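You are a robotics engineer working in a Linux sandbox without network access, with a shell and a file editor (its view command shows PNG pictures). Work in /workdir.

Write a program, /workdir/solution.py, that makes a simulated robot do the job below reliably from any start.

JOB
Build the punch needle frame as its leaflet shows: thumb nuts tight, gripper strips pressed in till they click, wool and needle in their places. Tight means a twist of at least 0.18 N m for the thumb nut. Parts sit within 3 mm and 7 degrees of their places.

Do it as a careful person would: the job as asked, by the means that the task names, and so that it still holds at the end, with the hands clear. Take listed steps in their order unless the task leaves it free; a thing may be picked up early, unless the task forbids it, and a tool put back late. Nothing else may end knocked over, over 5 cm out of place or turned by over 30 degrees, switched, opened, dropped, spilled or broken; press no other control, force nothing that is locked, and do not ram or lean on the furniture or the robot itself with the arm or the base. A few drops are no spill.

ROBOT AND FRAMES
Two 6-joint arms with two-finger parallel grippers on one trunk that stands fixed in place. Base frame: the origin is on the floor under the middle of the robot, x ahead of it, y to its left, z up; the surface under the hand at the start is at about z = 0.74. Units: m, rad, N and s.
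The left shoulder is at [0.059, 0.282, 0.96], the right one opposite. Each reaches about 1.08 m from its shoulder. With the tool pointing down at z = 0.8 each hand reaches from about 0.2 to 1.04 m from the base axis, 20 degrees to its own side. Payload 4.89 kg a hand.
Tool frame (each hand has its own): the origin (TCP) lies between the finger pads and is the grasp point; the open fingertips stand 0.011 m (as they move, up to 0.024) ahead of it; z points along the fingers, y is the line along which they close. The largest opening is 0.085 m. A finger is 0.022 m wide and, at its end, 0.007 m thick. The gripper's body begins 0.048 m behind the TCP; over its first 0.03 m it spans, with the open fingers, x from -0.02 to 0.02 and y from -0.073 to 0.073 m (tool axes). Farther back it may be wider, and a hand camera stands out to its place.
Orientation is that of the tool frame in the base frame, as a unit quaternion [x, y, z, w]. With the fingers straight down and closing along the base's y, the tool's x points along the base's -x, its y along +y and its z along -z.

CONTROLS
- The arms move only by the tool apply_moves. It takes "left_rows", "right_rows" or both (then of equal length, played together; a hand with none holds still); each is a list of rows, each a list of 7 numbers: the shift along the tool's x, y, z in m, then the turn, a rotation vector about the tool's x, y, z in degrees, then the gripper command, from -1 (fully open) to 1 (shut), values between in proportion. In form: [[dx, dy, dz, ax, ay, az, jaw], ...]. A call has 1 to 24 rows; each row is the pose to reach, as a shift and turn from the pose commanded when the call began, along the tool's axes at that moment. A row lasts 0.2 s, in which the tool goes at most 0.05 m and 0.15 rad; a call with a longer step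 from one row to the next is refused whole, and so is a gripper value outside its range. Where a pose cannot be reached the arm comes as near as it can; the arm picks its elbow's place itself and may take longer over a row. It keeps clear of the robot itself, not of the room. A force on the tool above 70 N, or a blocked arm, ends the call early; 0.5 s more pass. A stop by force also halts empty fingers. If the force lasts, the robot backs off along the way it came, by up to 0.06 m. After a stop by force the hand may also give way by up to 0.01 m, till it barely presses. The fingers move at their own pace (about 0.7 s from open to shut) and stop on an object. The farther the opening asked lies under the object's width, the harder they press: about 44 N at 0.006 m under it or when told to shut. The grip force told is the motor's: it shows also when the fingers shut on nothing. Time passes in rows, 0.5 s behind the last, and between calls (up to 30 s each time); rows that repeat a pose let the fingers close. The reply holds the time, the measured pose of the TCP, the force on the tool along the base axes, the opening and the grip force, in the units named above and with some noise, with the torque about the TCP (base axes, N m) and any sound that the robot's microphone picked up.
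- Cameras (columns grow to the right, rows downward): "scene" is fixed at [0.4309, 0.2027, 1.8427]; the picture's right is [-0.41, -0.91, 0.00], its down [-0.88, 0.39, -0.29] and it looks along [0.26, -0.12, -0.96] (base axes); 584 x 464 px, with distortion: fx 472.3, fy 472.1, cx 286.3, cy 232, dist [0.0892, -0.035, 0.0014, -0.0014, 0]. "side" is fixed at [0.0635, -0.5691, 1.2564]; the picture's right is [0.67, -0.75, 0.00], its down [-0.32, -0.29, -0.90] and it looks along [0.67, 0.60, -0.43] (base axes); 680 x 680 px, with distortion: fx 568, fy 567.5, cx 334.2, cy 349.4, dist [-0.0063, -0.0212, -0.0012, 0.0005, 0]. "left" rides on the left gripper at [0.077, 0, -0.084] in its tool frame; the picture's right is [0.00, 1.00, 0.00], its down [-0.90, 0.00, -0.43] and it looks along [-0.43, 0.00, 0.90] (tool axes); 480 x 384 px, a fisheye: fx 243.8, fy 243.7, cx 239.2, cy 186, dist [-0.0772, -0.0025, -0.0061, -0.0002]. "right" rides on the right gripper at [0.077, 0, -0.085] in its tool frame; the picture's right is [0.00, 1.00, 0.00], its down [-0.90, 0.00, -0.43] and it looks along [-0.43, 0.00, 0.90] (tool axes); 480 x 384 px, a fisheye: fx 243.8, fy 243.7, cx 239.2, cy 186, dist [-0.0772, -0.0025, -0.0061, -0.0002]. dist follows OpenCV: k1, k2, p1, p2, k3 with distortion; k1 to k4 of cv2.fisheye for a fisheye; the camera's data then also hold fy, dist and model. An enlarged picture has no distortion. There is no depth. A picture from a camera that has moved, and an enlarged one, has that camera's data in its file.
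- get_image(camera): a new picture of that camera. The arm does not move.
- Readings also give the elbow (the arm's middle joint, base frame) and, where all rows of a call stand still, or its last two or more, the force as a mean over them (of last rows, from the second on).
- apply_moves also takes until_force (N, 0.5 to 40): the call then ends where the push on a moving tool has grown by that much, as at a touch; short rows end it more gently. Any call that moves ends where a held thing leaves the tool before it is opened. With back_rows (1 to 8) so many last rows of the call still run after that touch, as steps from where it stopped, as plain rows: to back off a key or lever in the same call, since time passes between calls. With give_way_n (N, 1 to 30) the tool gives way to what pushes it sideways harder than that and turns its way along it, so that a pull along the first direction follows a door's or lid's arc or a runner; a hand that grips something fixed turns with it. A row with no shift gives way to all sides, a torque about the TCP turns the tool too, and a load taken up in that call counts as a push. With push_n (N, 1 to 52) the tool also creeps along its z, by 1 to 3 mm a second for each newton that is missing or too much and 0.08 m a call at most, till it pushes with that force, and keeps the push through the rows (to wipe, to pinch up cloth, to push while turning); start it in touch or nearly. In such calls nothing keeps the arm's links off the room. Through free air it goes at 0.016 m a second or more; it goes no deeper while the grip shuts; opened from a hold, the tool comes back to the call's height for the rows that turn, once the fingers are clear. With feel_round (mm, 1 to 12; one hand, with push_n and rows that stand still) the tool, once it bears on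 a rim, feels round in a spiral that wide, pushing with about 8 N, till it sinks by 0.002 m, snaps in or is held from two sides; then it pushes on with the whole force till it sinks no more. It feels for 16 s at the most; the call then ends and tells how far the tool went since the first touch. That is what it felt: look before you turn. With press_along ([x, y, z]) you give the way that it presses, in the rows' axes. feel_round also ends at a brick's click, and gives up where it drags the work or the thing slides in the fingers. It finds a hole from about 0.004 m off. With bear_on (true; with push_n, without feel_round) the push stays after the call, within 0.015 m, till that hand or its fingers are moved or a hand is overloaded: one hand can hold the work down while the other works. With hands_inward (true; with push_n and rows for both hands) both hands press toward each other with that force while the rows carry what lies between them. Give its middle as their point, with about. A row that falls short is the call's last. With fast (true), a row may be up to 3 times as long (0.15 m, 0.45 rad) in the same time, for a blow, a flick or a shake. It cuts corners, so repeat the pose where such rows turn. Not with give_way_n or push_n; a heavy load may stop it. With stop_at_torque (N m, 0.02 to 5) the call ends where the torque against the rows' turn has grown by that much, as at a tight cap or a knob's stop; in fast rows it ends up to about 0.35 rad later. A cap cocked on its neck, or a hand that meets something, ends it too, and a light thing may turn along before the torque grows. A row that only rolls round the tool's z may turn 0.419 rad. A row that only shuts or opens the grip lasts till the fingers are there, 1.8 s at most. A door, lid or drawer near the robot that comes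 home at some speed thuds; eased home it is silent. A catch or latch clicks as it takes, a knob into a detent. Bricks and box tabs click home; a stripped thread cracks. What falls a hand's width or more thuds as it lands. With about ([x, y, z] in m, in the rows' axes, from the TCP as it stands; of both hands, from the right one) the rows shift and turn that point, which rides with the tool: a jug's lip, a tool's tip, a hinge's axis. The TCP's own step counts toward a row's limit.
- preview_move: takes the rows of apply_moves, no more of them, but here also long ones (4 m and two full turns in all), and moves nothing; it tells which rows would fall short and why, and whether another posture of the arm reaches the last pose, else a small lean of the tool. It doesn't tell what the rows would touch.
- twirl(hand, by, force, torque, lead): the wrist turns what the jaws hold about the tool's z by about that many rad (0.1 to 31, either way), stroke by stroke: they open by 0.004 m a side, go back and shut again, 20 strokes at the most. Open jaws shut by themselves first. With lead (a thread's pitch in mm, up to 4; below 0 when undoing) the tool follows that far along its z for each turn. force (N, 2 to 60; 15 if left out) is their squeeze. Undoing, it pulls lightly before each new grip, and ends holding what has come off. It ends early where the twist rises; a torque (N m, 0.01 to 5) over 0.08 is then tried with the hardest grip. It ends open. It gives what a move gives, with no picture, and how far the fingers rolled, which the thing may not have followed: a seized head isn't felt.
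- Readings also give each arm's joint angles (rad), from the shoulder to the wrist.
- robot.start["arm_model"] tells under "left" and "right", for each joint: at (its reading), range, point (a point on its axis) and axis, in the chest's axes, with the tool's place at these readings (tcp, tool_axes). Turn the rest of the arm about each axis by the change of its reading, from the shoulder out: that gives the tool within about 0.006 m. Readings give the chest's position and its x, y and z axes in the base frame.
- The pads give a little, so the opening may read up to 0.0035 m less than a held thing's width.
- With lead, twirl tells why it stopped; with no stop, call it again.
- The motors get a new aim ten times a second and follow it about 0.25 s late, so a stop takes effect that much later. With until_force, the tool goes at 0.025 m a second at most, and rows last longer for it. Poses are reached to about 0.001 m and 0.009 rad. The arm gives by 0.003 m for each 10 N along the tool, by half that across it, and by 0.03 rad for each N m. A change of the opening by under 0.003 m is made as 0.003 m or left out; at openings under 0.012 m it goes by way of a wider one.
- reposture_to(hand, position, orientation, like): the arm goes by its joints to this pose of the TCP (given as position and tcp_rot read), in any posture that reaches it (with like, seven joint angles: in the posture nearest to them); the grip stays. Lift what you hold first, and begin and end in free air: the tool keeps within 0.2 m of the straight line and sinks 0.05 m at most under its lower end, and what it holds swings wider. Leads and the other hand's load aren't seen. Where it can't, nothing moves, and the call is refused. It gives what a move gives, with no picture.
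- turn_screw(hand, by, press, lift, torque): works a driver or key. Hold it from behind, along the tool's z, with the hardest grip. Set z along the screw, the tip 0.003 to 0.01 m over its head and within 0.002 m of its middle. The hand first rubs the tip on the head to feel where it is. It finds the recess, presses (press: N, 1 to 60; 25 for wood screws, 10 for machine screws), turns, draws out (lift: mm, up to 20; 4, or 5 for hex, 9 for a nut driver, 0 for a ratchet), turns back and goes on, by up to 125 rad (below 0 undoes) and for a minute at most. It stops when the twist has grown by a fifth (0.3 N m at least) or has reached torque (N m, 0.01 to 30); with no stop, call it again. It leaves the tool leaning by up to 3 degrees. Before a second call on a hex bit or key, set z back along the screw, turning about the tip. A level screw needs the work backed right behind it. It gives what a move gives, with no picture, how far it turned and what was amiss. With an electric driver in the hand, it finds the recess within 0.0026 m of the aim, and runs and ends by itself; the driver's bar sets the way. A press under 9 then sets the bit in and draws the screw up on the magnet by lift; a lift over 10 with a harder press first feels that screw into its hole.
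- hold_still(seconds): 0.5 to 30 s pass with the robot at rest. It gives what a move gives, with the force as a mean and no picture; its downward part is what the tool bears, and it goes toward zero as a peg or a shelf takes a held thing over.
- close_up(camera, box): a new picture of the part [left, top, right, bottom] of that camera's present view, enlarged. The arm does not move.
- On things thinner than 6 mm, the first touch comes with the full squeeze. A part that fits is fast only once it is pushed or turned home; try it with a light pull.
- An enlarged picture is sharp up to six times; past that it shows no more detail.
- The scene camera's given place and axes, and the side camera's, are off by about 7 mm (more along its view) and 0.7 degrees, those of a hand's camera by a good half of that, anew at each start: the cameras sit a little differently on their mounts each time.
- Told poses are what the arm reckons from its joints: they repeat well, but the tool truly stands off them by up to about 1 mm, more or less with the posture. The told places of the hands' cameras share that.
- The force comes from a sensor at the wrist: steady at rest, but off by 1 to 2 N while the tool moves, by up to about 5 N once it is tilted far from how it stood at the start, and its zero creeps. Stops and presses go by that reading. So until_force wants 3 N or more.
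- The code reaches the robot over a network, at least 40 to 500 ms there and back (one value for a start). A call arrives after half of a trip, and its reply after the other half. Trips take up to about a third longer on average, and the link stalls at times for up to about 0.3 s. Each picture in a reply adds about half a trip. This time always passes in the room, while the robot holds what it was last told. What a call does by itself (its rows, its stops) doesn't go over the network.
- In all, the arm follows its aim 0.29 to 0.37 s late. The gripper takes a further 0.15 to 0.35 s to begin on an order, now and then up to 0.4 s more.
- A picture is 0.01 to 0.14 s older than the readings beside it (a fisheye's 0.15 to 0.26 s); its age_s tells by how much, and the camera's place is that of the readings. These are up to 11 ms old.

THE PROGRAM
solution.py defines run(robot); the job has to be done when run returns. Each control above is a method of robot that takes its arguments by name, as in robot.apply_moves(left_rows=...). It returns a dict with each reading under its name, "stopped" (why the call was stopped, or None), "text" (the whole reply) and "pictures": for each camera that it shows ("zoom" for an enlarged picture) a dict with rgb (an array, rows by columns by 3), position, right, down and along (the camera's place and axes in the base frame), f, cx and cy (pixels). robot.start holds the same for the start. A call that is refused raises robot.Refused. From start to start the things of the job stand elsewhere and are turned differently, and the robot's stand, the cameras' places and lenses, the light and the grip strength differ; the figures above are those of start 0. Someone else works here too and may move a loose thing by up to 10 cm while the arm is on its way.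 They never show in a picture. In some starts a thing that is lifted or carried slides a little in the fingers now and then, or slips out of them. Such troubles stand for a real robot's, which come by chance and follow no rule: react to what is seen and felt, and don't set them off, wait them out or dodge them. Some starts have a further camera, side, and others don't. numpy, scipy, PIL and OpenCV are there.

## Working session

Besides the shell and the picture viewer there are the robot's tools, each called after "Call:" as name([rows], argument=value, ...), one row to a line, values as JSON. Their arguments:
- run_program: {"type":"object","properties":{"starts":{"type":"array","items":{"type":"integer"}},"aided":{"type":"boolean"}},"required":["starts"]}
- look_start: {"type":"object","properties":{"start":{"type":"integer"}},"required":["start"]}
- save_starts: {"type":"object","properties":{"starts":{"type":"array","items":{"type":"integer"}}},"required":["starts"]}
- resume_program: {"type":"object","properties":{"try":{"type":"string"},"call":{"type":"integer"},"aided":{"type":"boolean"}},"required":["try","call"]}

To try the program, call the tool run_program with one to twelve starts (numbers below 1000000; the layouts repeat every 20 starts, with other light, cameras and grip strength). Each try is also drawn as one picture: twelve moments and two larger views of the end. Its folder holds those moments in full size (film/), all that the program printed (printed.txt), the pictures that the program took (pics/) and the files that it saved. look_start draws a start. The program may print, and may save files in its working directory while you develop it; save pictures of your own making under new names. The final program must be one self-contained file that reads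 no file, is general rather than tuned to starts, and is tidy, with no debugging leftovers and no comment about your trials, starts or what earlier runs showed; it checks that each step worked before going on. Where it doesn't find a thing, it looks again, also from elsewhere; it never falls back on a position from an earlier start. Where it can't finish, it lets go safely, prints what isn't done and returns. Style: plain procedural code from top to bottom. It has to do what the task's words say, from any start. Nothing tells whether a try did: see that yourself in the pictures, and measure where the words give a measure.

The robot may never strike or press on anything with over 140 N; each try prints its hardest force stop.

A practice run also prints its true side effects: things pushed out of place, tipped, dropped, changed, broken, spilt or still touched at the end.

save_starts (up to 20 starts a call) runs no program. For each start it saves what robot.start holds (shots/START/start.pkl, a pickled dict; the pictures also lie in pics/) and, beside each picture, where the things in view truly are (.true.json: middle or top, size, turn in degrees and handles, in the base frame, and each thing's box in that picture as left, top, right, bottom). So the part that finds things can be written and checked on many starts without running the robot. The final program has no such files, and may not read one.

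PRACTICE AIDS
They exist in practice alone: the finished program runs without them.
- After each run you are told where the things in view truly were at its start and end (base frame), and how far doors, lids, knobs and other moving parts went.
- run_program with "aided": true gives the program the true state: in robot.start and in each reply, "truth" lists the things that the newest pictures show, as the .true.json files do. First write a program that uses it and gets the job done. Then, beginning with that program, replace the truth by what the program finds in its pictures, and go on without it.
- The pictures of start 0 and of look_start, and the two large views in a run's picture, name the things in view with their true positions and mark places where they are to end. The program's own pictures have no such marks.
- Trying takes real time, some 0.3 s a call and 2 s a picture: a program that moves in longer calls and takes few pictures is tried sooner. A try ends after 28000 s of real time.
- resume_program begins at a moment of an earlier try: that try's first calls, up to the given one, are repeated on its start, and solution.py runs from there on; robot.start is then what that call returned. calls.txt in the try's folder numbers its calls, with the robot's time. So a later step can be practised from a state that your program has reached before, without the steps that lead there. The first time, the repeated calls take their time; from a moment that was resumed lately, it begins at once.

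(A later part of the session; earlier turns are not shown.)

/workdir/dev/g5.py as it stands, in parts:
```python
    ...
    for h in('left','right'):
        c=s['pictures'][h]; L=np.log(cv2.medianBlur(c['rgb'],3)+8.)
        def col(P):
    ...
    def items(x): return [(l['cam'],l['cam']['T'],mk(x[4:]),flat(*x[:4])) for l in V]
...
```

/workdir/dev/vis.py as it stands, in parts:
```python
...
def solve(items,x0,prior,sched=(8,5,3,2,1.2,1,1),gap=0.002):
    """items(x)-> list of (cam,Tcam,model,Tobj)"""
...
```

```bash
cd /workdir; ls start0 start0/pics shots/0 shots/0/pics; cat dev/g4.py; cat dev/e4.py; python3 -c "
import json
d=json.load(open('shots/0/pics/000_scene.true.json'))
for t in (d if isinstance(d,list) else d['things']): print(t)
"
```

```text
shots/0:
pics
start.pkl

shots/0/pics:
000_left.json
000_left.png
000_left.true.json
000_right.json
000_right.png
000_right.true.json
000_scene.json
000_scene.png
000_scene.true.json
000_side.json
000_side.png
000_side.true.json

start0:
pics

start0/pics:
000_left.json
000_left.png
000_right.json
000_right.png
000_scene.json
000_scene.png
000_side.json
000_side.png
import pickle,vis,sys,json
from vis import *
np.set_printoptions(precision=2,suppress=True,linewidth=170)
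L=pickle.load(open('../runs/006_start7/geo.pkl','rb')); L0=pickle.load(open('../runs/004_start7/geo7.pkl','rb')); L5=pickle.load(open('../runs/005_start7/geo.pkl','rb'))
cal={h:pickle.load(open(f'cal_{h}_0.pkl','rb'))[4:] for h in('left','right')}
for l in L+L0+L5: l['cam']['T']=nudge(campose(l['cam']),cal.get(l['h'],np.zeros(6)))
def back(l,u,v,z):
    c=l['cam']; d=c['T'][:3,:3]@[(u-c['cx'])/c['f'],(v-c['cy'])/c['f'],1]; return c['T'][:3,3]+d*(z-c['T'][2,3])/d[2]
ims=[]
def fit(name,V,mk,p0,d0,pz=1e-6,show=(0,),dp=None,gap=0.0015,T0=None):
    def items(x): return [(l['cam'],l['cam']['T'],mk(x[4:]),flat(*x[:4]) if T0 is None else T0@flat(*x[:4])) for l in V]
    x=np.r_[p0[:3],np.radians(p0[3]),np.array(d0)*1e-3]
    x,*_=solve(items,x,[.01,.01,pz,.05]+[1e-6]*len(d0),sched=(8,5,3),gap=gap)
    x,rms,fr,sd=solve(items,x,[.01,.01,pz,.05]+(dp or [.003]*len(d0)),sched=(6,5,4,3,2,1.5,1,1),gap=gap)
    print(name,'rms %.2f fr %.2f'%(rms,fr),x[:4]*1e3,'dims',x[4:]*1e3)
    for k in show: ims.append(cv2.resize(draw(*items(x)[k]),(480,480)))
    return x
bx=lambda d:dict(solids=[box(d[0],d[1],0,d[2])],holes=[])
def seg(l,a,b,z):
    a,b=back(l,*a,z),back(l,*b,z); print('len',np.linalg.norm(a-b)); return (*((a+b)/2)[:2],z-.014,np.degrees(np.arctan2(*(b-a)[1::-1])))
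fit('longstrip',L[3:6],bx,seg(L[3],(246,75),(242,381),.76),(156,12,14),pz=.002,show=())
fit('shortstrip',L[3:6],bx,seg(L[3],(151,147),(162,333),.76),(90,12,14),pz=.002,show=(1,))
fit('sidestrip',L[6:8],bx,seg(L[6],(33,220),(365,185),.752)[:2]+(.74,seg(L[6],(33,220),(365,185),.752)[3]),(90,14,12),pz=.002,show=())
fit('short',[L0[i] for i in range(27,33)],lambda d:dict(solids=[box(d[0],d[1],.01,.02),box(d[2],d[1],0,.01)],holes=[box(d[3],d[4],.01,.02)]+[rod(d[5],d[5],0,.02,s*d[6]) for s in(1,-1)]),(.6018,.4509,.7473,5),(200,30,140,91,13,7.5,85),pz=.002,show=())
# needle profile from the side view
l=L[9]; c=l['cam']; p,R=l['right']
for name,v,u0,u1 in(('tip',62,241,243),('steel',78,236,247),('steel',118,236,247),('fer',121,232,250),('fer',128,228,255),('fer',154,227,256),('h',156,222,261),('h',172,211,273),('h',195,213,271),('h',250,209,275),('h',290,210,274),('h',350,216,268),('h',392,211,273),('top',417,219,264)):
    out=[]
    for u in(u0,u1):
        d=c['T'][:3,:3]@[(u-c['cx'])/c['f'],(v-c['cy'])/c['f'],1]; o=c['T'][:3,3]; n=R[:,0]; out.append(o+d*((p-o)@n)/(d@n))
    print(name,'z %.1f d %.1f'%(1e3*(out[0][2]-p[2]+.105),1e3*np.linalg.norm(out[0]-out[1])),end='; ')
print()
l=L5[4]; p,R=l['pose']
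fit('heldleg',[l,L5[6],L5[7]][:1],lambda d:dict(solids=[box(.026,.026,d[0],.092),box(d[1],d[1],d[2],d[0]),rod(.006,.006,.092,.126)],holes=[]),(*p[:2],p[2]-.084,-1),(18,20,2),pz=.002,dp=[.003,1e-6,.003])
def hand(w):
    tip=.011+.935*(np.sqrt(.05715**2-(w/2-.0049)**2)-.043); S=[]
    for s in(1,-1):
        S+=[box(.022,.007,tip-.008,tip,0,s*(w/2+.0035)),box(.022,.013,tip-.04,tip-.008,0,s*(w/2+.0065)),box(.039,.03,tip-.058,tip-.038,0,s*(w/2+.016)),box(.039,.05,-.09,tip-.058,0,s*(.04+w/10))]
    return dict(solids=S+[box(.06,.075,-.10,-.062),rod(.08,.08,-.2,-.10),box(.034,.03,-.115,-.075,.083),box(.024,.04,-.12,-.075,-.048)],holes=[])
l=L[10]; ims.append(draw(l['cam'],l['cam']['T'],hand(.0203),pose(*l['right'])))
for i in(3,0):
  l=L5[i]; ims.append(cv2.resize(draw(l['cam'],l['cam']['T'],hand(l['w']),pose(*l['pose'])),(480,480)))
# scene camera registration and trays
B=dict(solids=[box(.34,.22,-.024,0),rod(.028,.028,0,.022,.135,-.06)],holes=[box(.0207,.0207,-.01,0,x,y) for x in (-.147,.083) for y in(-.085,.085)])
TB=flat(.6293,.1148,.764,-1.588); c=L[1]['cam']
x,rms,fr,sd=solve(lambda x:[(c,nudge(c['T'],x),B,TB)],np.zeros(6),[.007]*3+[.012]*3,sched=(12,12,8,8,5,3,2,1,1)); print('scene',x*1e3,rms,fr)
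for l in L[:3]: l['cam']['T']=nudge(l['cam']['T'],x)
pickle.dump(L[:3],open('trayviews.pkl','wb'))
for l in L[:3]:
    c=l['cam']; X,Y=np.meshgrid(np.arange(480),np.arange(480)); y0=back(l,292,231,.76)[1]
    P=np.stack([.80-Y*.001,round(y0,2)+.24-X*.001,0*X+.76],-1).reshape(-1,3); uv=pix(c,c['T'],P).reshape(480,480,2).astype(np.float32)
    print('ortho left y',round(y0,2)+.24); ims.append(cv2.remap(c['rgb'],uv[...,0],uv[...,1],1))
cv2.imwrite('../pics/a.png',np.vstack([np.hstack(ims[:4]),np.hstack(ims[4:8])])[:,:,::-1])
LOG=[]
def shot(h,tag,P,size=None):
    c=zoom(h,P,size); LOG.append(dict(h=h,tag=tag,cam=c,right=pose('right'),left=pose('left'),w=S['r']['right_opening']))
def view(h,target,yaw,dist,tilt=0):
    R=Rz(np.radians(yaw))@DOWN@Rv([0,np.radians(tilt),0]); al=R@[-0.4311,0,0.9023]
    go(h,np.array(target)-dist*al-R@[0.077,0,-0.0845],R); still(h,2)
def run(robot):
    init(robot); h='right'
    go('left',[0.35,0.55,1.1],DOWN); go(h,[0.35,-0.5,1.1],DOWN)
    for y in(-0.19,0.11,0.48): shot('scene','tray',[[0.58+a,y+b,0.75] for a in(-.19,.19) for b in(-.15,.15)])
    for yaw in(0,-90,90):
        view(h,[0.575,-0.15,0.755],yaw,0.26); shot(h,'strips',[[0.575,-0.15,0.755]],190)
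    for yaw in(0,-90):
        view(h,[0.415,-0.29,0.75],yaw,0.25); shot(h,'side',[[0.415,-0.29,0.75]],130)
    R=Rz(np.radians(89))@DOWN; n=np.array([0.7102,-0.2385,0.855])
    go(h,n+[0,0,0.1],R,0.035); go(h,n,R,step=0.01); brief(still(h,1,w=0),h); go(h,n+[0,0,0.05],R,step=0.005)
    p=np.array([0.5,-0.1,1.0]); go(h,n+[0,0,0.15],R); go(h,p,R); shot(h,'held',[p-[0,0,0.04]],130)
    Rl=Rv([np.radians(-50),0,0])@Rz(np.radians(-90))@DOWN
    al=Rl@[-0.4311,0,0.9023]; go('left',p-[0,0,0.045]-0.25*al-Rl@[0.077,0,-0.0845],Rl); shot('left','needle',[p-[0,0,0.045]],140); shot('left','grip',[p+[0,0,0.04]],170)
    go('left',[0.35,0.55,1.1],DOWN)
    go(h,n+[0,0,0.15],R); go(h,n+[0,0,0.045],R); brief(go(h,n-[0,0,0.002],R,step=0.003,until_force=5),h); still(h,1,w=0.035); go(h,n+[0,0,0.15],R)
    # empty-handed handover poses
    c=np.array([0.5,0.0,0.98])
    Ra=Rv([np.radians(45),0,0])@DOWN; Rb=Rv([np.radians(-45),0,0])@Rz(np.radians(-179))@DOWN
    go(h,c+[-0.03,0,0]-Ra[:,2]*0.019,Ra,0.016)
    go('left',[0.5,0.25,1.1],Rz(np.radians(-90))@DOWN,0.03); go('left',[0.5,0.25,1.1],Rz(np.radians(-160))@DOWN); go('left',c+[0.03,0,0]-Rb[:,2]*0.08,Rb)
    print(S['r']['left_joint angles'],S['r']['right_joint angles'])
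    brief(go('left',c+[0.03,0,0]-Rb[:,2]*0.022,Rb,step=0.01),'left'); shot('scene','hand',[c],100)
    for dx in(0.02,0.012,0.005,0.0):
        r=go('left',c+[dx,0,0]-Rb[:,2]*0.022,Rb,step=0.004); print(dx,r['left_position'],r['left_contact_force'],r['stopped'],r['text'].split('\n')[-1][:200])
    pickle.dump(LOG,open('geo.pkl','wb'))
{'name': 'frame base', 'centre': [0.799, 0.06, 0.763], 'size': [0.34, 0.22, 0.046], 'yaw': -88.0, 'tilt': 0, 'foot_top_z': [0.74, 0.786], 'box': [198, 139, 364, 277]}
{'name': 'frame leg', 'centre': [0.61, -0.349, 0.813], 'size': [0.026, 0.026, 0.126], 'yaw': -90.0, 'tilt': 0, 'foot_top_z': [0.75, 0.876], 'box': [461, 186, 488, 210]}
{'name': 'frame leg', 'centre': [0.682, -0.349, 0.813], 'size': [0.026, 0.026, 0.126], 'yaw': -90.0, 'tilt': 0, 'foot_top_z': [0.75, 0.876], 'box': [446, 159, 472, 185]}
{'name': 'frame leg', 'centre': [0.754, -0.348, 0.813], 'size': [0.026, 0.026, 0.126], 'yaw': -90.0, 'tilt': 0, 'foot_top_z': [0.75, 0.876], 'box': [431, 132, 455, 161]}
{'name': 'frame leg', 'centre': [0.826, -0.348, 0.813], 'size': [0.026, 0.026, 0.126], 'yaw': -90.0, 'tilt': 0, 'foot_top_z': [0.75, 0.876], 'box': [417, 107, 440, 137]}
{'name': 'long rail', 'centre': [0.754, 0.491, 0.756], 'size': [0.26, 0.03, 0.02], 'yaw': -11.0, 'tilt': 0, 'foot_top_z': [0.746, 0.766], 'box': [102, 242, 134, 356]}
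{'name': 'long rail', 'centre': [0.743, 0.434, 0.756], 'size': [0.26, 0.03, 0.02], 'yaw': -11.0, 'tilt': 0, 'foot_top_z': [0.746, 0.766], 'box': [127, 236, 156, 349]}
{'name': 'short rail', 'centre': [0.721, 0.389, 0.756], 'size': [0.2, 0.03, 0.02], 'yaw': 166.0, 'tilt': 0, 'foot_top_z': [0.746, 0.766], 'box': [152, 247, 172, 290]}
{'name': 'short rail', 'centre': [0.721, 0.321, 0.756], 'size': [0.2, 0.03, 0.02], 'yaw': -11.0, 'tilt': 0, 'foot_top_z': [0.746, 0.766], 'box': [178, 235, 202, 285]}
{'name': 'wool spindle', 'centre': [0.818, -0.248, 0.791], 'size': [0.01, 0.01, 0.085], 'yaw': -90.0, 'tilt': 0, 'foot_top_z': [0.749, 0.834], 'box': [387, 134, 398, 151]}
{'name': 'rug wool cake', 'centre': [0.609, -0.042, 0.767], 'size': [0.054, 0.054, 0.042], 'yaw': -59.0, 'tilt': 0, 'foot_top_z': [0.746, 0.788], 'box': [341, 243, 366, 269]}
{'name': 'rug needle', 'centre': [0.818, -0.293, 0.809], 'size': [0.021, 0.021, 0.118], 'yaw': -90.0, 'tilt': 0, 'foot_top_z': [0.75, 0.868], 'box': [404, 119, 420, 141]}
{'name': 'thumb nut', 'centre': [0.623, 0.197, 0.754], 'size': [0.028, 0.028, 0.016], 'yaw': -94.0, 'tilt': 0, 'foot_top_z': [0.746, 0.762], 'box': [252, 288, 264, 300]}
{'name': 'thumb nut', 'centre': [0.561, 0.1, 0.748], 'size': [0.028, 0.028, 0.016], 'yaw': 41.0, 'tilt': 0, 'foot_top_z': [0.74, 0.756], 'box': [301, 295, 313, 308]}
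{'name': 'thumb nut', 'centre': [0.638, 0.106, 0.754], 'size': [0.028, 0.028, 0.016], 'yaw': 159.0, 'tilt': 0, 'foot_top_z': [0.746, 0.762], 'box': [285, 266, 297, 279]}
{'name': 'thumb nut', 'centre': [0.612, 0.024, 0.754], 'size': [0.028, 0.028, 0.016], 'yaw': -94.0, 'tilt': 0, 'foot_top_z': [0.746, 0.762], 'box': [321, 261, 333, 274]}
```

View /workdir/start0/pics/000_scene.png

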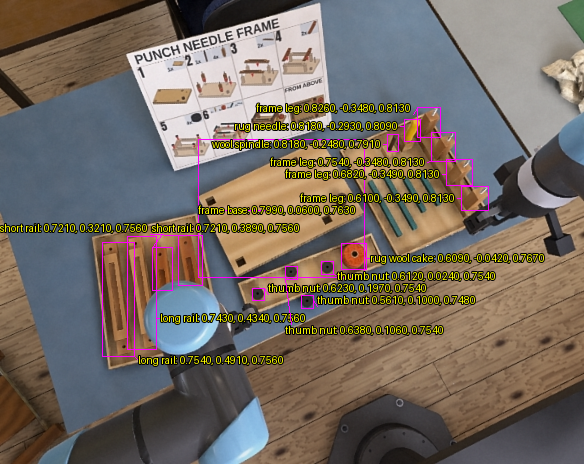

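View /workdir/start0/pics/000_side.png

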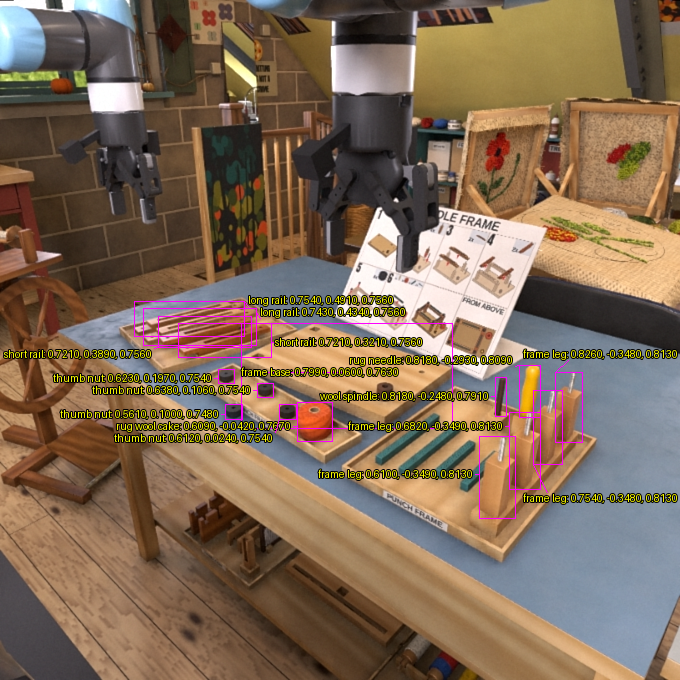

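```bash
cd /workdir; cat > dev/ov.py <<'E'
import pickle,numpy as np,cv2,sys,json
def project(c,P):
    P=np.atleast_2d(P)-c['position']; X=np.stack([P@c['right'],P@c['down'],P@c['along']],1)
    K=np.array([[c['f'],0,c['cx']],[0,c.get('fy',c['f']),c['cy']],[0,0,1.]])
    return cv2.projectPoints(X,np.zeros(3),np.zeros(3),K,np.array(c.get('dist',np.zeros(5)),float))[0][:,0]
ims=[]
for k in range(20):
    s=pickle.load(open(f'shots/{k}/start.pkl','rb')); c=s['pictures']['scene']
    X,Y=np.meshgrid(np.arange(480),np.arange(290))
    P=np.stack([1.1-Y*.0028,.75-X*.0028,0*X+.755],-1).reshape(-1,3)
    uv=project(c,P).reshape(290,480,2).astype(np.float32)
    im=cv2.remap(c['rgb'],uv[...,0],uv[...,1],1); cv2.putText(im,str(k),(5,20),0,.7,(255,255,0),2); ims.append(im)
    if k==0: print({k:(type(v).__name__) for k,v in s.items()}); print({k:v for k,v in s['pictures']['left'].items() if k!='rgb'})
    print(k,np.round(c['position'],2),np.round(c['along'],2),round(c['f']),c['rgb'].shape,'side' in s['pictures'],s['left_position'],s['right_position'],s['chest position'],round(s['pictures']['left']['f']))
cv2.imwrite('pics/a.png',np.vstack([np.hstack(ims[i:i+4]) for i in range(0,20,4)])[:,:,::-1])
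E
python3 dev/ov.py
```

```text
{'stopped': 'NoneType', 'text': 'str', 'clock': 'float', 'left_position': 'list', 'left_tcp_rot': 'list', 'left_contact_force': 'list', 'left_wrist_torque': 'list', 'left_opening': 'float', 'left_grip_force': 'float', 'left_joint angles': 'list', 'left_elbow': 'list', 'right_position': 'list', 'right_tcp_rot': 'list', 'right_contact_force': 'list', 'right_wrist_torque': 'list', 'right_opening': 'float', 'right_grip_force': 'float', 'right_joint angles': 'list', 'right_elbow': 'list', 'chest position': 'list', 'chest axes': 'list', 'pictures': 'dict', 'arm_model': 'dict'}
{'position': array([0.4587, 0.2835, 1.1461]), 'right': array([ 4.e-04,  1.e+00, -7.e-04]), 'down': array([ 0.9023, -0.    ,  0.4311]), 'along': array([ 4.311e-01, -8.000e-04, -9.023e-01]), 'f': 243.8, 'cx': 239.2, 'cy': 186.0, 'fy': 243.7, 'dist': array([-0.0772, -0.0025, -0.0061, -0.0002]), 'model': 'fisheye', 'age_s': 0.245}
0 [0.43 0.2  1.84] [ 0.26 -0.12 -0.96] 472 (464, 584, 3) True [0.5359, 0.2841, 1.0614] [0.5182, -0.2135, 1.0928] [-0.0001, 0.0001, 0.9601] 244
1 [0.21 0.18 1.83] [ 0.39 -0.05 -0.92] 537 (464, 584, 3) True [0.6532, 0.4097, 1.0019] [0.5467, -0.1254, 1.0739] [0.0001, 0.0002, 0.9601] 244
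2 [0.35 0.22 1.87] [ 0.26 -0.05 -0.97] 468 (464, 584, 3) True [0.4892, 0.3723, 1.0731] [0.5556, -0.073, 1.0918] [-0.0, -0.0001, 0.96] 244
3 [0.65 0.12 1.87] [-0.05 -0.   -1.  ] 417 (464, 584, 3) True [0.5787, 0.4725, 1.003] [0.5594, -0.0367, 1.0456] [-0.0002, 0.0001, 0.9599] 244
4 [ 0.67 -0.02  1.88] [-0.14 -0.02 -0.99] 469 (464, 584, 3) True [0.5351, 0.1672, 1.0686] [0.5075, -0.2391, 1.0177] [-0.0002, 0.0001, 0.9598] 244
5 [0.28 0.34 1.84] [ 0.24 -0.22 -0.95] 474 (464, 584, 3) True [0.6318, 0.4305, 1.0468] [0.6729, -0.2123, 1.0326] [0.0001, -0.0, 0.9603] 244
6 [0.44 0.26 1.86] [ 0.2  -0.1  -0.98] 462 (464, 584, 3) True [0.5729, 0.3419, 1.0184] [0.5719, -0.1622, 1.0695] [-0.0, -0.0001, 0.96] 244
7 [0.15 0.23 1.83] [ 0.35 -0.15 -0.92] 571 (464, 584, 3) True [0.5262, 0.3119, 1.0337] [0.5359, -0.1651, 1.0901] [0.0001, -0.0, 0.96] 244
8 [0.43 0.12 1.87] [ 0.27 -0.07 -0.96] 496 (464, 584, 3) True [0.5395, 0.1503, 1.0035] [0.6961, -0.3089, 1.0058] [0.0, 0.0, 0.96] 244
9 [0.5  0.15 1.86] [ 0.27  0.02 -0.96] 518 (464, 584, 3) True [0.5142, 0.3066, 1.0112] [0.5392, -0.1525, 1.0575] [-0.0001, 0.0001, 0.96] 244
10 [0.46 0.25 1.87] [ 0.23 -0.14 -0.96] 454 (464, 584, 3) True [0.5778, 0.3341, 1.0299] [0.6262, -0.2255, 1.0263] [-0.0001, 0.0, 0.96] 244
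11 [0.19 0.2  1.83] [ 0.35 -0.02 -0.94] 515 (464, 584, 3) True [0.5671, 0.4228, 1.0923] [0.6108, -0.1175, 1.0415] [-0.0001, 0.0, 0.9599] 244
12 [0.47 0.14 1.84] [ 0.23 -0.02 -0.97] 431 (464, 584, 3) True [0.5197, 0.3613, 0.9981] [0.5554, -0.0761, 1.0266] [-0.0, 0.0, 0.9601] 244
13 [0.42 0.16 1.83] [ 0.27 -0.01 -0.96] 504 (464, 584, 3) True [0.6551, 0.4131, 1.0374] [0.5507, -0.1066, 1.0291] [-0.0001, 0.0001, 0.96] 244
14 [0.55 0.24 1.87] [ 0.17 -0.07 -0.98] 432 (464, 584, 3) True [0.6124, 0.4297, 0.9881] [0.5894, -0.095, 0.9945] [-0.0001, 0.0001, 0.96] 244
15 [0.76 0.03 2.22] [-0.16  0.08 -0.98] 617 (464, 584, 3) True [0.6062, 0.3088, 1.0507] [0.5484, -0.1154, 1.001] [0.0002, -0.0, 0.9599] 244
16 [0.24 0.28 1.82] [ 0.35 -0.09 -0.93] 538 (464, 584, 3) True [0.5896, 0.5282, 1.0262] [0.5522, -0.096, 1.0665] [-0.0, -0.0002, 0.9598] 244
17 [0.14 0.17 1.83] [ 0.39 -0.03 -0.92] 526 (464, 584, 3) True [0.5738, 0.3956, 0.9899] [0.5564, -0.0699, 1.053] [0.0, 0.0, 0.9599] 244
18 [0.33 0.06 1.86] [ 0.29 -0.01 -0.96] 506 (464, 584, 3) True [0.5847, 0.3743, 1.0412] [0.581, -0.224, 1.0091] [0.0001, -0.0001, 0.9599] 244
19 [0.14 0.31 2.16] [ 0.38 -0.08 -0.92] 617 (464, 584, 3) True [0.5738, 0.3176, 1.0908] [0.5396, -0.152, 1.0728] [-0.0001, -0.0001, 0.9598] 244
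```

View /workdir/pics/a.png

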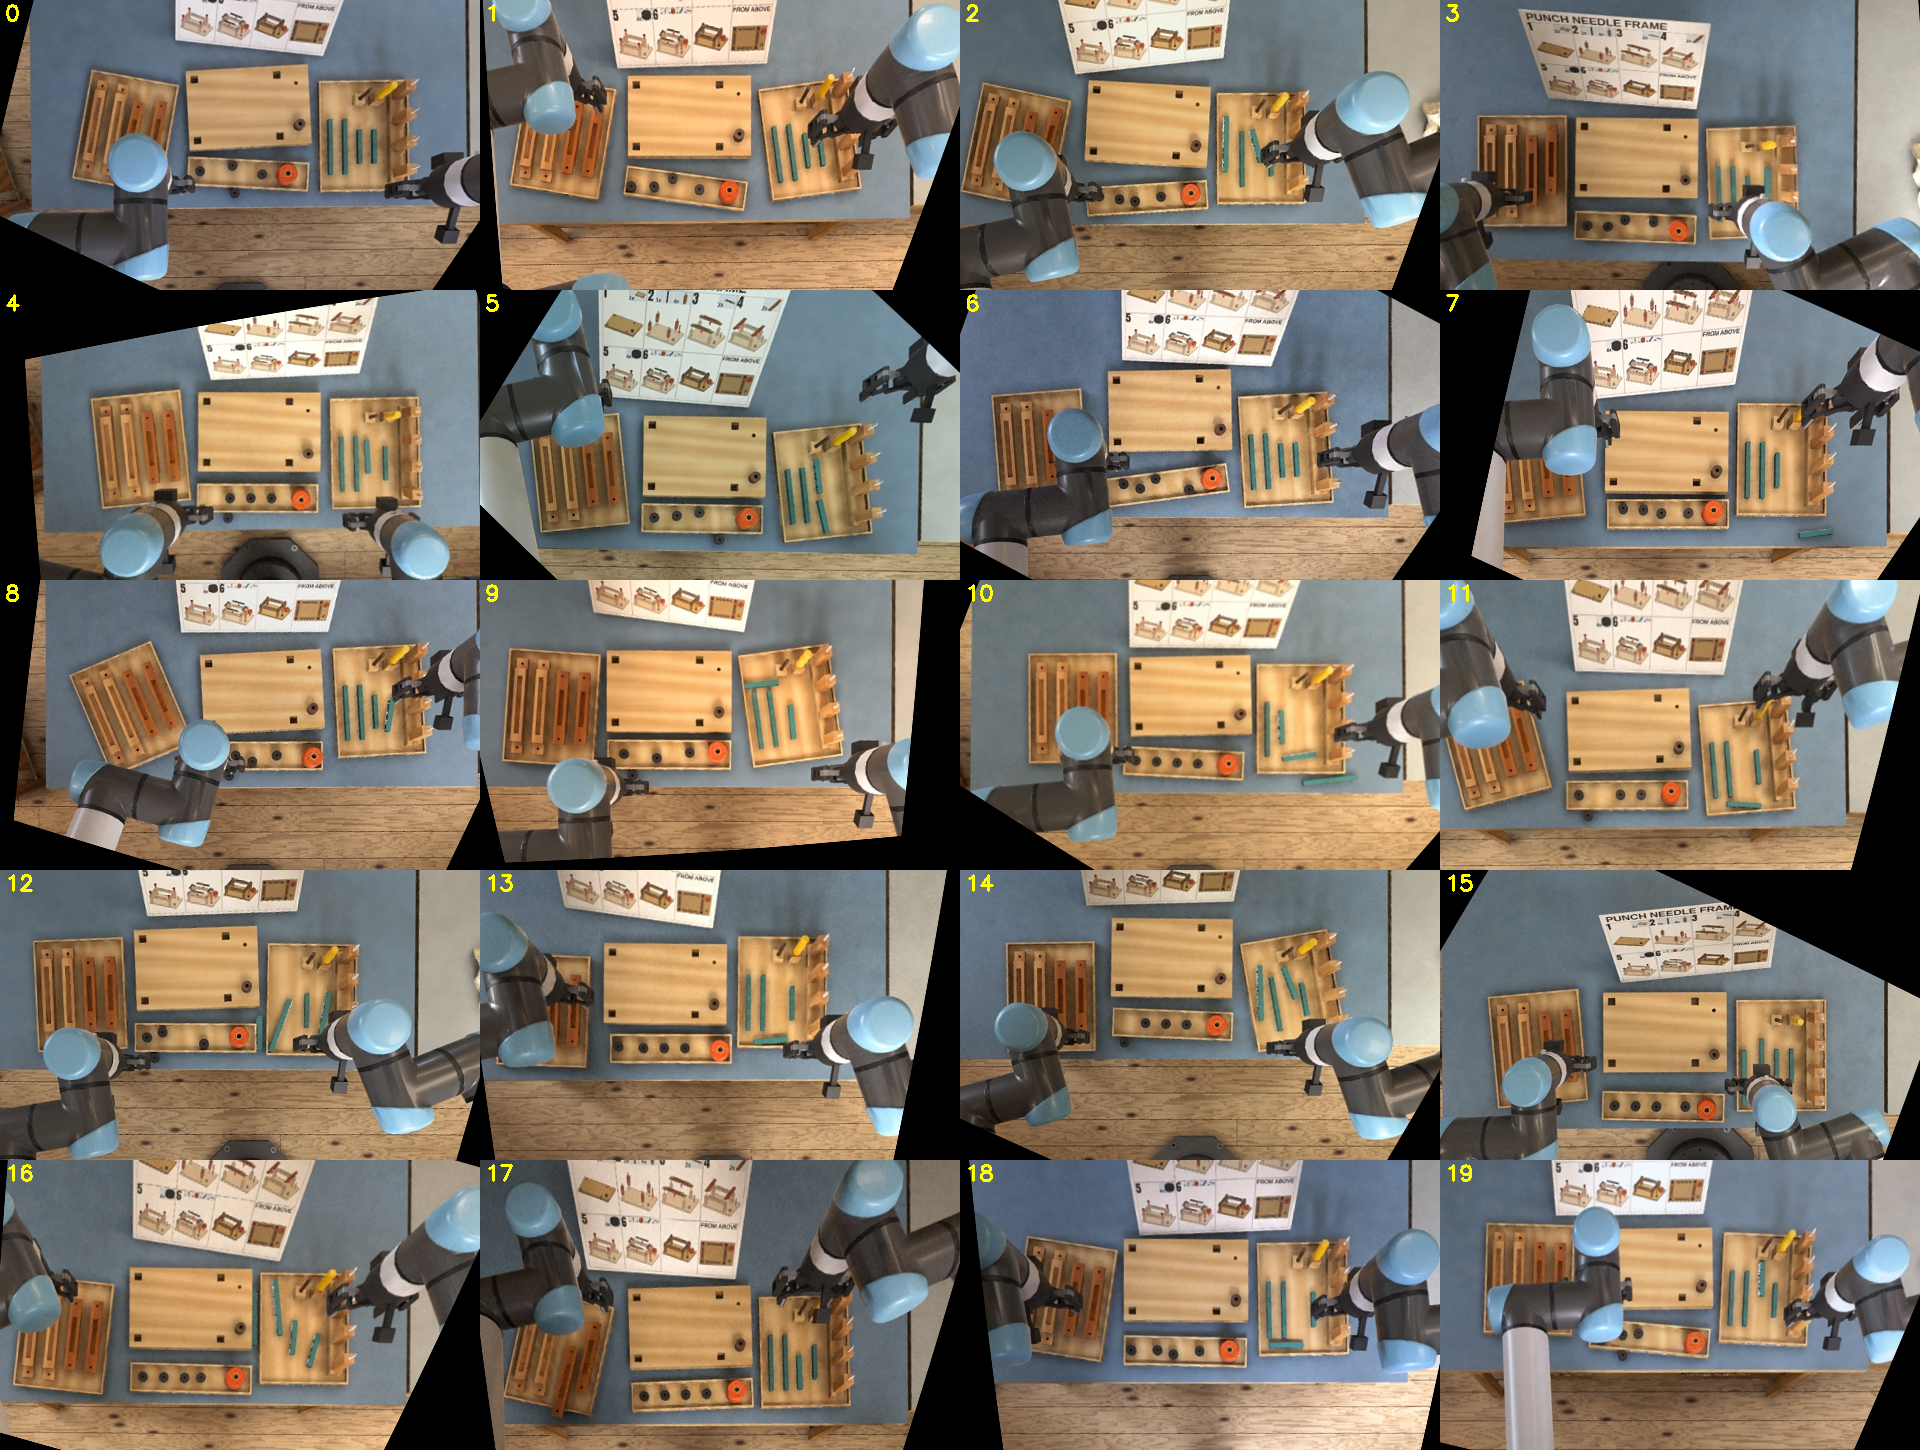

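```bash
cd /workdir; python3 -c "
import pickle
s=pickle.load(open('shots/0/start.pkl','rb'))
for h in ('left','right'):
  m=s['arm_model'][h]
  for k,v in m.items():
    if isinstance(v,list) and isinstance(v[0],dict):
      for j in v: print(h,j)
    else: print(h,k,v)
"; cat runs/006_start7/calls.txt | head -20; ls runs/006_start7/pics | head; cat runs/006_start7/pics/$(ls runs/006_start7/pics | grep json | tail -1)
```

```text
left at [0.00384, -0.0171, 0.0, 1.79734, 1.78093, 1.57045, 0.00454]
left range [[-2.96706, 2.96706], [-1.65806, 1.95477], [0.0, 0.0], [0.03491, 2.86234], [-1.15192, 4.76475], [-2.96706, 2.96706], [-3.05433, 3.05433]]
left point [[0.06, 0.42, 0.0], [0.0595, 0.282, 0.0], [0.0595, 0.282, 0.0], [0.0527, 0.413, 0.4249], [0.4361, 0.4116, 0.3434], [0.4357, 0.2846, 0.3434], [0.5357, 0.2842, 0.2435]]
left axis [[0.0, 0.0, -1.0], [0.0038, 1.0, 0.0], [0.0, 0.0, 0.0], [0.0038, 1.0, 0.0], [-0.0038, -1.0, 0.0], [1.0, -0.0038, 0.0007], [-0.0007, 0.0003, 1.0]]
left slides [False, False, False, False, False, False, False]
left tcp [0.5358, 0.2841, 0.1015]
left tool_axes [[-1.0, -0.0008, -0.0007], [-0.0008, 1.0, -0.0003], [0.0007, -0.0003, -1.0]]
right at [0.15359, -0.01082, 0.0, 1.71042, 1.7003, 1.57027, 0.15376]
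right range [[-2.96706, 2.96706], [-1.65806, 1.95477], [0.0, 0.0], [0.03491, 2.86234], [-1.15192, 4.76475], [-2.96706, 2.96706], [-3.05433, 3.05433]]
right point [[0.06, -0.42, 0.0], [0.0389, -0.2836, 0.0], [0.0389, -0.2836, 0.0], [0.0544, -0.4138, 0.425], [0.4386, -0.3543, 0.3746], [0.4191, -0.2288, 0.3746], [0.518, -0.2134, 0.2747]]
right axis [[0.0, 0.0, 1.0], [-0.153, 0.9882, 0.0], [0.0, 0.0, 0.0], [-0.153, 0.9882, 0.0], [0.153, -0.9882, 0.0], [-0.9882, -0.153, -0.0006], [0.0005, 0.0006, -1.0]]
right slides [False, False, False, False, False, False, False]
right tcp [0.5181, -0.2133, 0.1326]
right tool_axes [[-1.0, 0.0001, -0.0005], [0.0001, 1.0, 0.0006], [0.0005, 0.0006, -1.0]]
1 2.4 s apply_moves
2 5.1 s apply_moves
3 5.2 s close_up
4 5.4 s close_up
5 5.6 s close_up
6 9.0 s apply_moves
7 10.1 s apply_moves
8 10.2 s close_up
9 13.4 s apply_moves
10 14.6 s apply_moves
11 14.7 s close_up
12 20.1 s apply_moves
13 21.2 s apply_moves
14 21.3 s close_up
15 24.6 s apply_moves
16 25.7 s apply_moves
17 25.8 s close_up
18 29.0 s apply_moves
19 30.2 s apply_moves
20 30.3 s close_up
000_left.json
000_left.png
000_right.json
000_right.png
000_scene.json
000_scene.png
000_side.json
000_side.png
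004_zoom.json
004_zoom.png
{"position": [0.1469, 0.2267, 1.8257], "right": [-0.3969, -0.9179, 0.0], "down": [-0.8483, 0.3669, -0.3817], "along": [0.3504, -0.1515, -0.9243], "f": 3303.3, "cx": 57.1, "cy": 444.6, "age_s": 0.039}
```

```bash
mkdir -p /workdir/src; cd /workdir/src; cat > p0_shapes.py <<'E'
"""Builds the punch needle frame of the leaflet with two arms, guided by the hand cameras.

Poses are 4 x 4 matrices in the robot's base frame. Every thing is a set of simple blocks, which
serve both to find it in a picture and to keep the hands clear of it.
"""
import itertools

import cv2
import numpy as np
from numpy.linalg import inv, norm
from scipy.optimize import least_squares
from scipy.spatial.transform import Rotation


class Setback(Exception):
    """A step did not come out as planned."""


# ---------------------------------------------------------------- geometry

def pose(place=(0, 0, 0), turn=(0, 0, 0)):
    T = np.eye(4)
    T[:3, :3] = Rotation.from_rotvec(turn).as_matrix()
    T[:3, 3] = place
    return T


def flat(x, y, z, yaw=0.0):
    return pose((x, y, z), (0, 0, yaw))


def put(T, points):
    return np.asarray(points, float) @ T[:3, :3].T + T[:3, 3]


def turn_of(T):
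    return Rotation.from_matrix(T[..., :3, :3]).as_rotvec()


def shifted(T, shift):
    T = T.copy()
    T[..., :3, 3] += shift
    return T


def turned(T, turn, about):
    """The pose after a turn (base axes) about a point."""
    return shifted(pose(about, turn) @ shifted(T, -np.asarray(about)), 0)


def unit(v):
    return v / np.maximum(norm(v, axis=-1, keepdims=True), 1e-12)


def grid(*axes):
    return np.stack(np.meshgrid(*axes, indexing="ij"), -1).reshape(-1, len(axes))


def box(length, width, bottom, top, x=0, y=0):
    """A block, from sizes in mm: its middle, its half sizes in m, and 0 for square."""
    return np.array([x, y, (bottom + top) / 2, length / 2, width / 2, (top - bottom) / 2, 0]) / 1000


def rod(across, bottom, top, x=0, y=0, tapering_to=None):
    """An upright round block: as a box, with the lower and upper radius, and 1 for round."""
    return box(across, tapering_to or across, bottom, top, x, y) + [0, 0, 0, 0, 0, 0, 1]


def pack(bodies):
    """The blocks of (blocks, pose) pairs as arrays of middles, axes, half sizes and roundness."""
    blocks = np.vstack([b for b, _ in bodies])
    half, is_round = blocks[:, 3:6].copy(), blocks[:, 6] > 0
    half[is_round, :2] = half[is_round, :2].mean(1, keepdims=True)
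    return (np.vstack([put(T, b[:, :3]) for b, T in bodies]),
            np.vstack([np.tile(T[:3, :3], (len(b), 1, 1)) for b, T in bodies]), half, is_round)


def distances(packed, points):
    """How far each point lies outside each block; negative inside."""
    middle, axes, half, is_round = packed
    local = np.abs((points - middle[:, None]) @ axes)
    local[is_round, :, 0] = norm(local[is_round, :, :2], axis=-1)
    local[is_round, :, 1] = 0
    over = local - half[:, None]
    return norm(np.maximum(over, 0), axis=-1) + np.minimum(over.max(-1), 0)


def near(packed, point, radius):
    keep = distances(packed, np.reshape(point, (1, 3)))[:, 0] < radius
    return tuple(a[keep] for a in packed)


def hidden(packed, points, eye, skin):
    """Which points the blocks, thinned by skin, hide from the eye."""
    middle, axes, half, is_round = packed
    half = np.maximum(half[:, None] - skin, 1e-5)
    start, ray = (points - middle[:, None]) @ axes, (eye - points) @ axes + 1e-12
    a, b = (-half - start) / ray, (half - start) / ray
    enter, leave = np.minimum(a, b), np.maximum(a, b)
    s, r = start[is_round, :, :2], ray[is_round, :, :2]
    square = (r * r).sum(-1)
    mid = -(s * r).sum(-1) / square
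    chord = np.sqrt(np.maximum(mid ** 2 - ((s * s).sum(-1) - half[is_round, :, 0] ** 2) / square, 0))
    enter[is_round, :, :2], leave[is_round, :, :2] = (mid - chord)[..., None], (mid + chord)[..., None]
    return (np.minimum(leave.min(-1), 1) > np.maximum(enter.max(-1), 0)).any(0)


def shell(block, spacing, inset=0.0):
    """Points on the faces of a block, moved inward by inset."""
    half = np.maximum(block[3:6] - inset, 1e-6)
    counts = np.ceil(2 * half / spacing - 0.01).astype(int) + 1
    points = grid(*[np.linspace(-1, 1, n) for n in counts])
    points = points[np.abs(points).max(1) == 1]
    if block[6]:
        rim = np.abs(points[:, :2]).max(1, keepdims=True)
        radius = np.interp(points[:, 2:], [-1, 1], half[:2])
        return block[:3] + np.c_[unit(points[:, :2]) * rim * radius, points[:, 2] * half[2]]
    return block[:3] + points * half


def stroke(a, b, spacing):
    """Points along a straight edge, each with the edge's direction."""
    count = max(2, round(norm(b - a) / spacing))
    along = (np.arange(count)[:, None] + 0.5) / count
    return np.c_[a + along * (b - a), np.tile(unit(b - a), (count, 1))]


def block_edges(block, spacing):
    """Points, directions and outward directions along the edges of a block."""
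    middle, half, found = block[:3], block[3:6], []
    if block[6]:
        for side, radius in zip((-1, 1), half[:2]):
            angles = np.linspace(0, 2 * np.pi, max(16, int(6.3 * radius / spacing)), endpoint=False)
            out = np.c_[np.cos(angles), np.sin(angles), 0 * angles]
            up = np.array([0, 0, side])
            found.append(np.c_[middle + radius * out + up * half[2], np.cross(up, out), out, 0 * out + up])
        return np.vstack(found)
    for axis, sign_v, sign_w in itertools.product(range(3), (-1, 1), (-1, 1)):
        u, v, w = np.roll(np.eye(3), -axis, 0) * [[1], [sign_v], [sign_w]]
        line = stroke(middle + (v + w - u) * half, middle + (v + w + u) * half, spacing)
        found.append(np.c_[line, np.tile(np.r_[v, w], (len(line), 1))])
    return np.vstack(found)


def model(solids, holes=(), tint=(0, 0, 0), folds=2, tumbles=()):
    """A kind of thing. tint: its log red/green, blue/green and green against the base's wood.
    folds: in how many turns about its z it is the same. tumbles: how it may lie when upset."""
    solids = np.array(solids)
    own = pack([(solids, np.eye(4))])
    hull = np.vstack([shell(b, 0.012) for b in solids])
    size = np.ptp(hull, axis=0).max()
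    spacing = np.clip(size / 80, 0.0012, 0.003)
    edges = np.vstack([block_edges(b, spacing) for b in solids])
    for a, b in ((1, -1), (-1, 1)):
        beside = edges[:, :3] + 3e-4 * (a * edges[:, 6:9] + b * edges[:, 9:])
        edges = edges[distances(own, beside).min(0) > 0]
    skin = np.vstack([shell(b, max(size / 25, 0.004), 0.0) for b in solids])
    skin = skin[norm(skin[:, None] - edges[:, :3], axis=-1).min(1) > 0.002]
    skin = skin[(distances(own, skin) < 1e-4).sum(0) <= 1]
    for hole in holes:
        rim = block_edges(hole, spacing / 2)
        edges = np.vstack([edges, rim[rim[:, 2] > hole[2] + hole[5] - 1e-6]])
        skin = skin[distances(pack([(hole[None], np.eye(4))]), skin)[0] > 0.001]
    rests = []
    for turn in ((0, 0, 0), *tumbles):
        lying = put(pose(turn=turn), hull)
        low, high = lying.min(0), lying.max(0)
        rests.append(pose((*-(low + high)[:2] / 2, -low[2]), turn))
    return dict(solids=solids, own=own, hull=hull, size=size, spacing=spacing, edges=edges[:, :6],
                skin=skin, tint=np.array(tint), folds=folds, rests=rests,
                middle=(hull.min(0) + hull.max(0)) / 2)


def tray(length, width):
    walls = [box(5, width, 0, 16, x=s * (length - 5) / 2) for s in (-1, 1)]
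    walls += [box(length - 10, 5, 0, 16, y=s * (width - 5) / 2) for s in (-1, 1)]
    return model([box(length - 10, width - 10, 0, 6), *walls], tint=(0, 0, -0.1))


# ---------------------------------------------------------------- the kit

TABLE = 0.74
UP = np.array([0, 0, 1.0])
TOPPLED = ((0, np.pi / 2, 0),)
ROLLED = ((np.pi / 2, 0, 0), (np.pi, 0, 0))
CORNERS = [(x, y) for y in (85, -85) for x in (-147, 83)]
SPINDLE_HOLE, NEEDLE_HOLDER = (135, 60), (135, -60)
TEAL = (-0.68, 0.29, -0.45)
KINDS = {
    "base": model([box(340, 220, -24, 0), rod(28, 0, 22, *NEEDLE_HOLDER)],
                  [box(20.7, 20.7, -18, 0, x, y) for x, y in CORNERS]
                  + [rod(10.5, -15, 0, *SPINDLE_HOLE), rod(10.5, 0, 22, *NEEDLE_HOLDER)], folds=1),
    "wide tray": tray(300, 250),
    "narrow tray": tray(340, 80),
    "rack": model([box(260, 36, 6, 28, 0, -84), box(28, 28, 6, 28, 102, 16), box(28, 28, 6, 46, 102, -29)]),
    "leg": model([box(20, 20, 0, 18), box(26, 26, 18, 92), rod(6, 92, 126)],
                 tint=(0.13, -0.14, -0.18), folds=4, tumbles=TOPPLED),
    "spindle": model([rod(10, 0, 85)], tint=(0.15, 0, -1.0), folds=12, tumbles=TOPPLED),
    "long rail": model([box(260, 30, 0, 10), box(200, 30, 10, 20)],
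                       [box(157, 13, 12, 20), rod(7.5, 0, 10, -115), rod(7.5, 0, 10, 115)],
                       tint=(0.13, -0.08, -0.38), tumbles=ROLLED),
    "short rail": model([box(140, 30, 0, 10), box(200, 30, 10, 20)],
                        [box(96, 13, 12, 20), rod(7.5, 10, 20, -85), rod(7.5, 10, 20, 85)],
                        tint=(0.36, -0.28, -0.74), tumbles=ROLLED),
    "nut": model([rod(27.5, 0, 16)], [rod(6.6, 0, 16)], tint=(-0.08, 0.24, -0.95), folds=12, tumbles=TOPPLED),
    "long strip": model([box(155, 12, 0, 14)], tint=TEAL),
    "short strip": model([box(95, 12, 0, 14)], tint=TEAL),
    "wool": model([rod(54, 4, 37), rod(46, 0, 4, tapering_to=54), rod(54, 37, 42, tapering_to=44)],
                  [rod(13.7, 0, 42)], tint=(0.6, -0.4, -0.55), folds=12, tumbles=TOPPLED),
    "needle": model([rod(3.7, 0, 20), rod(9.7, 20, 33), rod(20, 35, 78, tapering_to=21),
                     rod(21, 78, 97, tapering_to=16.3), rod(16.3, 97, 110, tapering_to=19.2),
                     rod(19.2, 110, 118, tapering_to=13.8)], tint=(0.05, -1.5, 0), folds=12, tumbles=TOPPLED),
}

# ---------------------------------------------------------------- what is known of the room

things = []


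def add(name, T):
    """A new thing. hand and grip tell who holds it and how; seat is its pose on the base."""
    things.append(dict(name=name, kind=KINDS[name], pose=T, hand=None, grip=None, seat=None))
    return things[-1]


def forget(thing):
    things[:] = [t for t in things if t is not thing]


def named(*names):
    return [t for t in things if t["name"] in names]


def held_by(hand):
    return next((t for t in things if t["hand"] == hand), None)


def middle_of(thing):
    return put(thing["pose"], thing["kind"]["middle"])


def obstacles(*left_out):
    """The table, the leaflet that leans behind the base, and all things that are not held."""
    bodies = [(box(4000, 4000, -100, 0)[None], flat(0, 0, TABLE))]
    for base in named("base"):
        bodies.append((box(560, 20, 0, 320, y=10)[None], base["pose"] @ pose((0, 0.13, -0.024), (-0.47, 0, 0))))
    return pack(bodies + [(t["kind"]["solids"], t["pose"]) for t in things
                          if not t["hand"] and not any(t is other for other in left_out)])


def floor_at(points):
    """The height of the table, tray floor or base under each point."""
    heights = np.full(len(points), TABLE)
    for thing in named("wide tray", "narrow tray", "base"):
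        slab = thing["kind"]["solids"][0]
        local = put(inv(thing["pose"]), np.c_[points[:, :2], heights])
        heights[(np.abs(local[:, :2]) < slab[3:5]).all(1)] = TABLE + 2 * slab[5]
    return heights


E
cat > p1_arm.py <<'E'
# ---------------------------------------------------------------- the arms

HANDS = {"left": 1, "right": -1}
OTHER = {"left": "right", "right": "left"}
DOWN = pose(turn=(0, np.pi, 0))
WIDEST = 0.085
link, readings, tool, aim, jaws = {}, {}, {}, {}, {}


def note(reply):
    """Takes in the readings of a reply; held things move with their hands."""
    readings.update(reply)
    for hand in HANDS:
        turn = Rotation.from_quat(readings[hand + "_tcp_rot"]).as_rotvec()
        tool[hand] = pose(readings[hand + "_position"], turn)
    for thing in things:
        if thing["hand"]:
            thing["pose"] = tool[thing["hand"]] @ thing["grip"]
    return reply


def call(control, **arguments):
    try:
        return note(getattr(link["robot"], control)(**arguments))
    except link["robot"].Refused as refusal:
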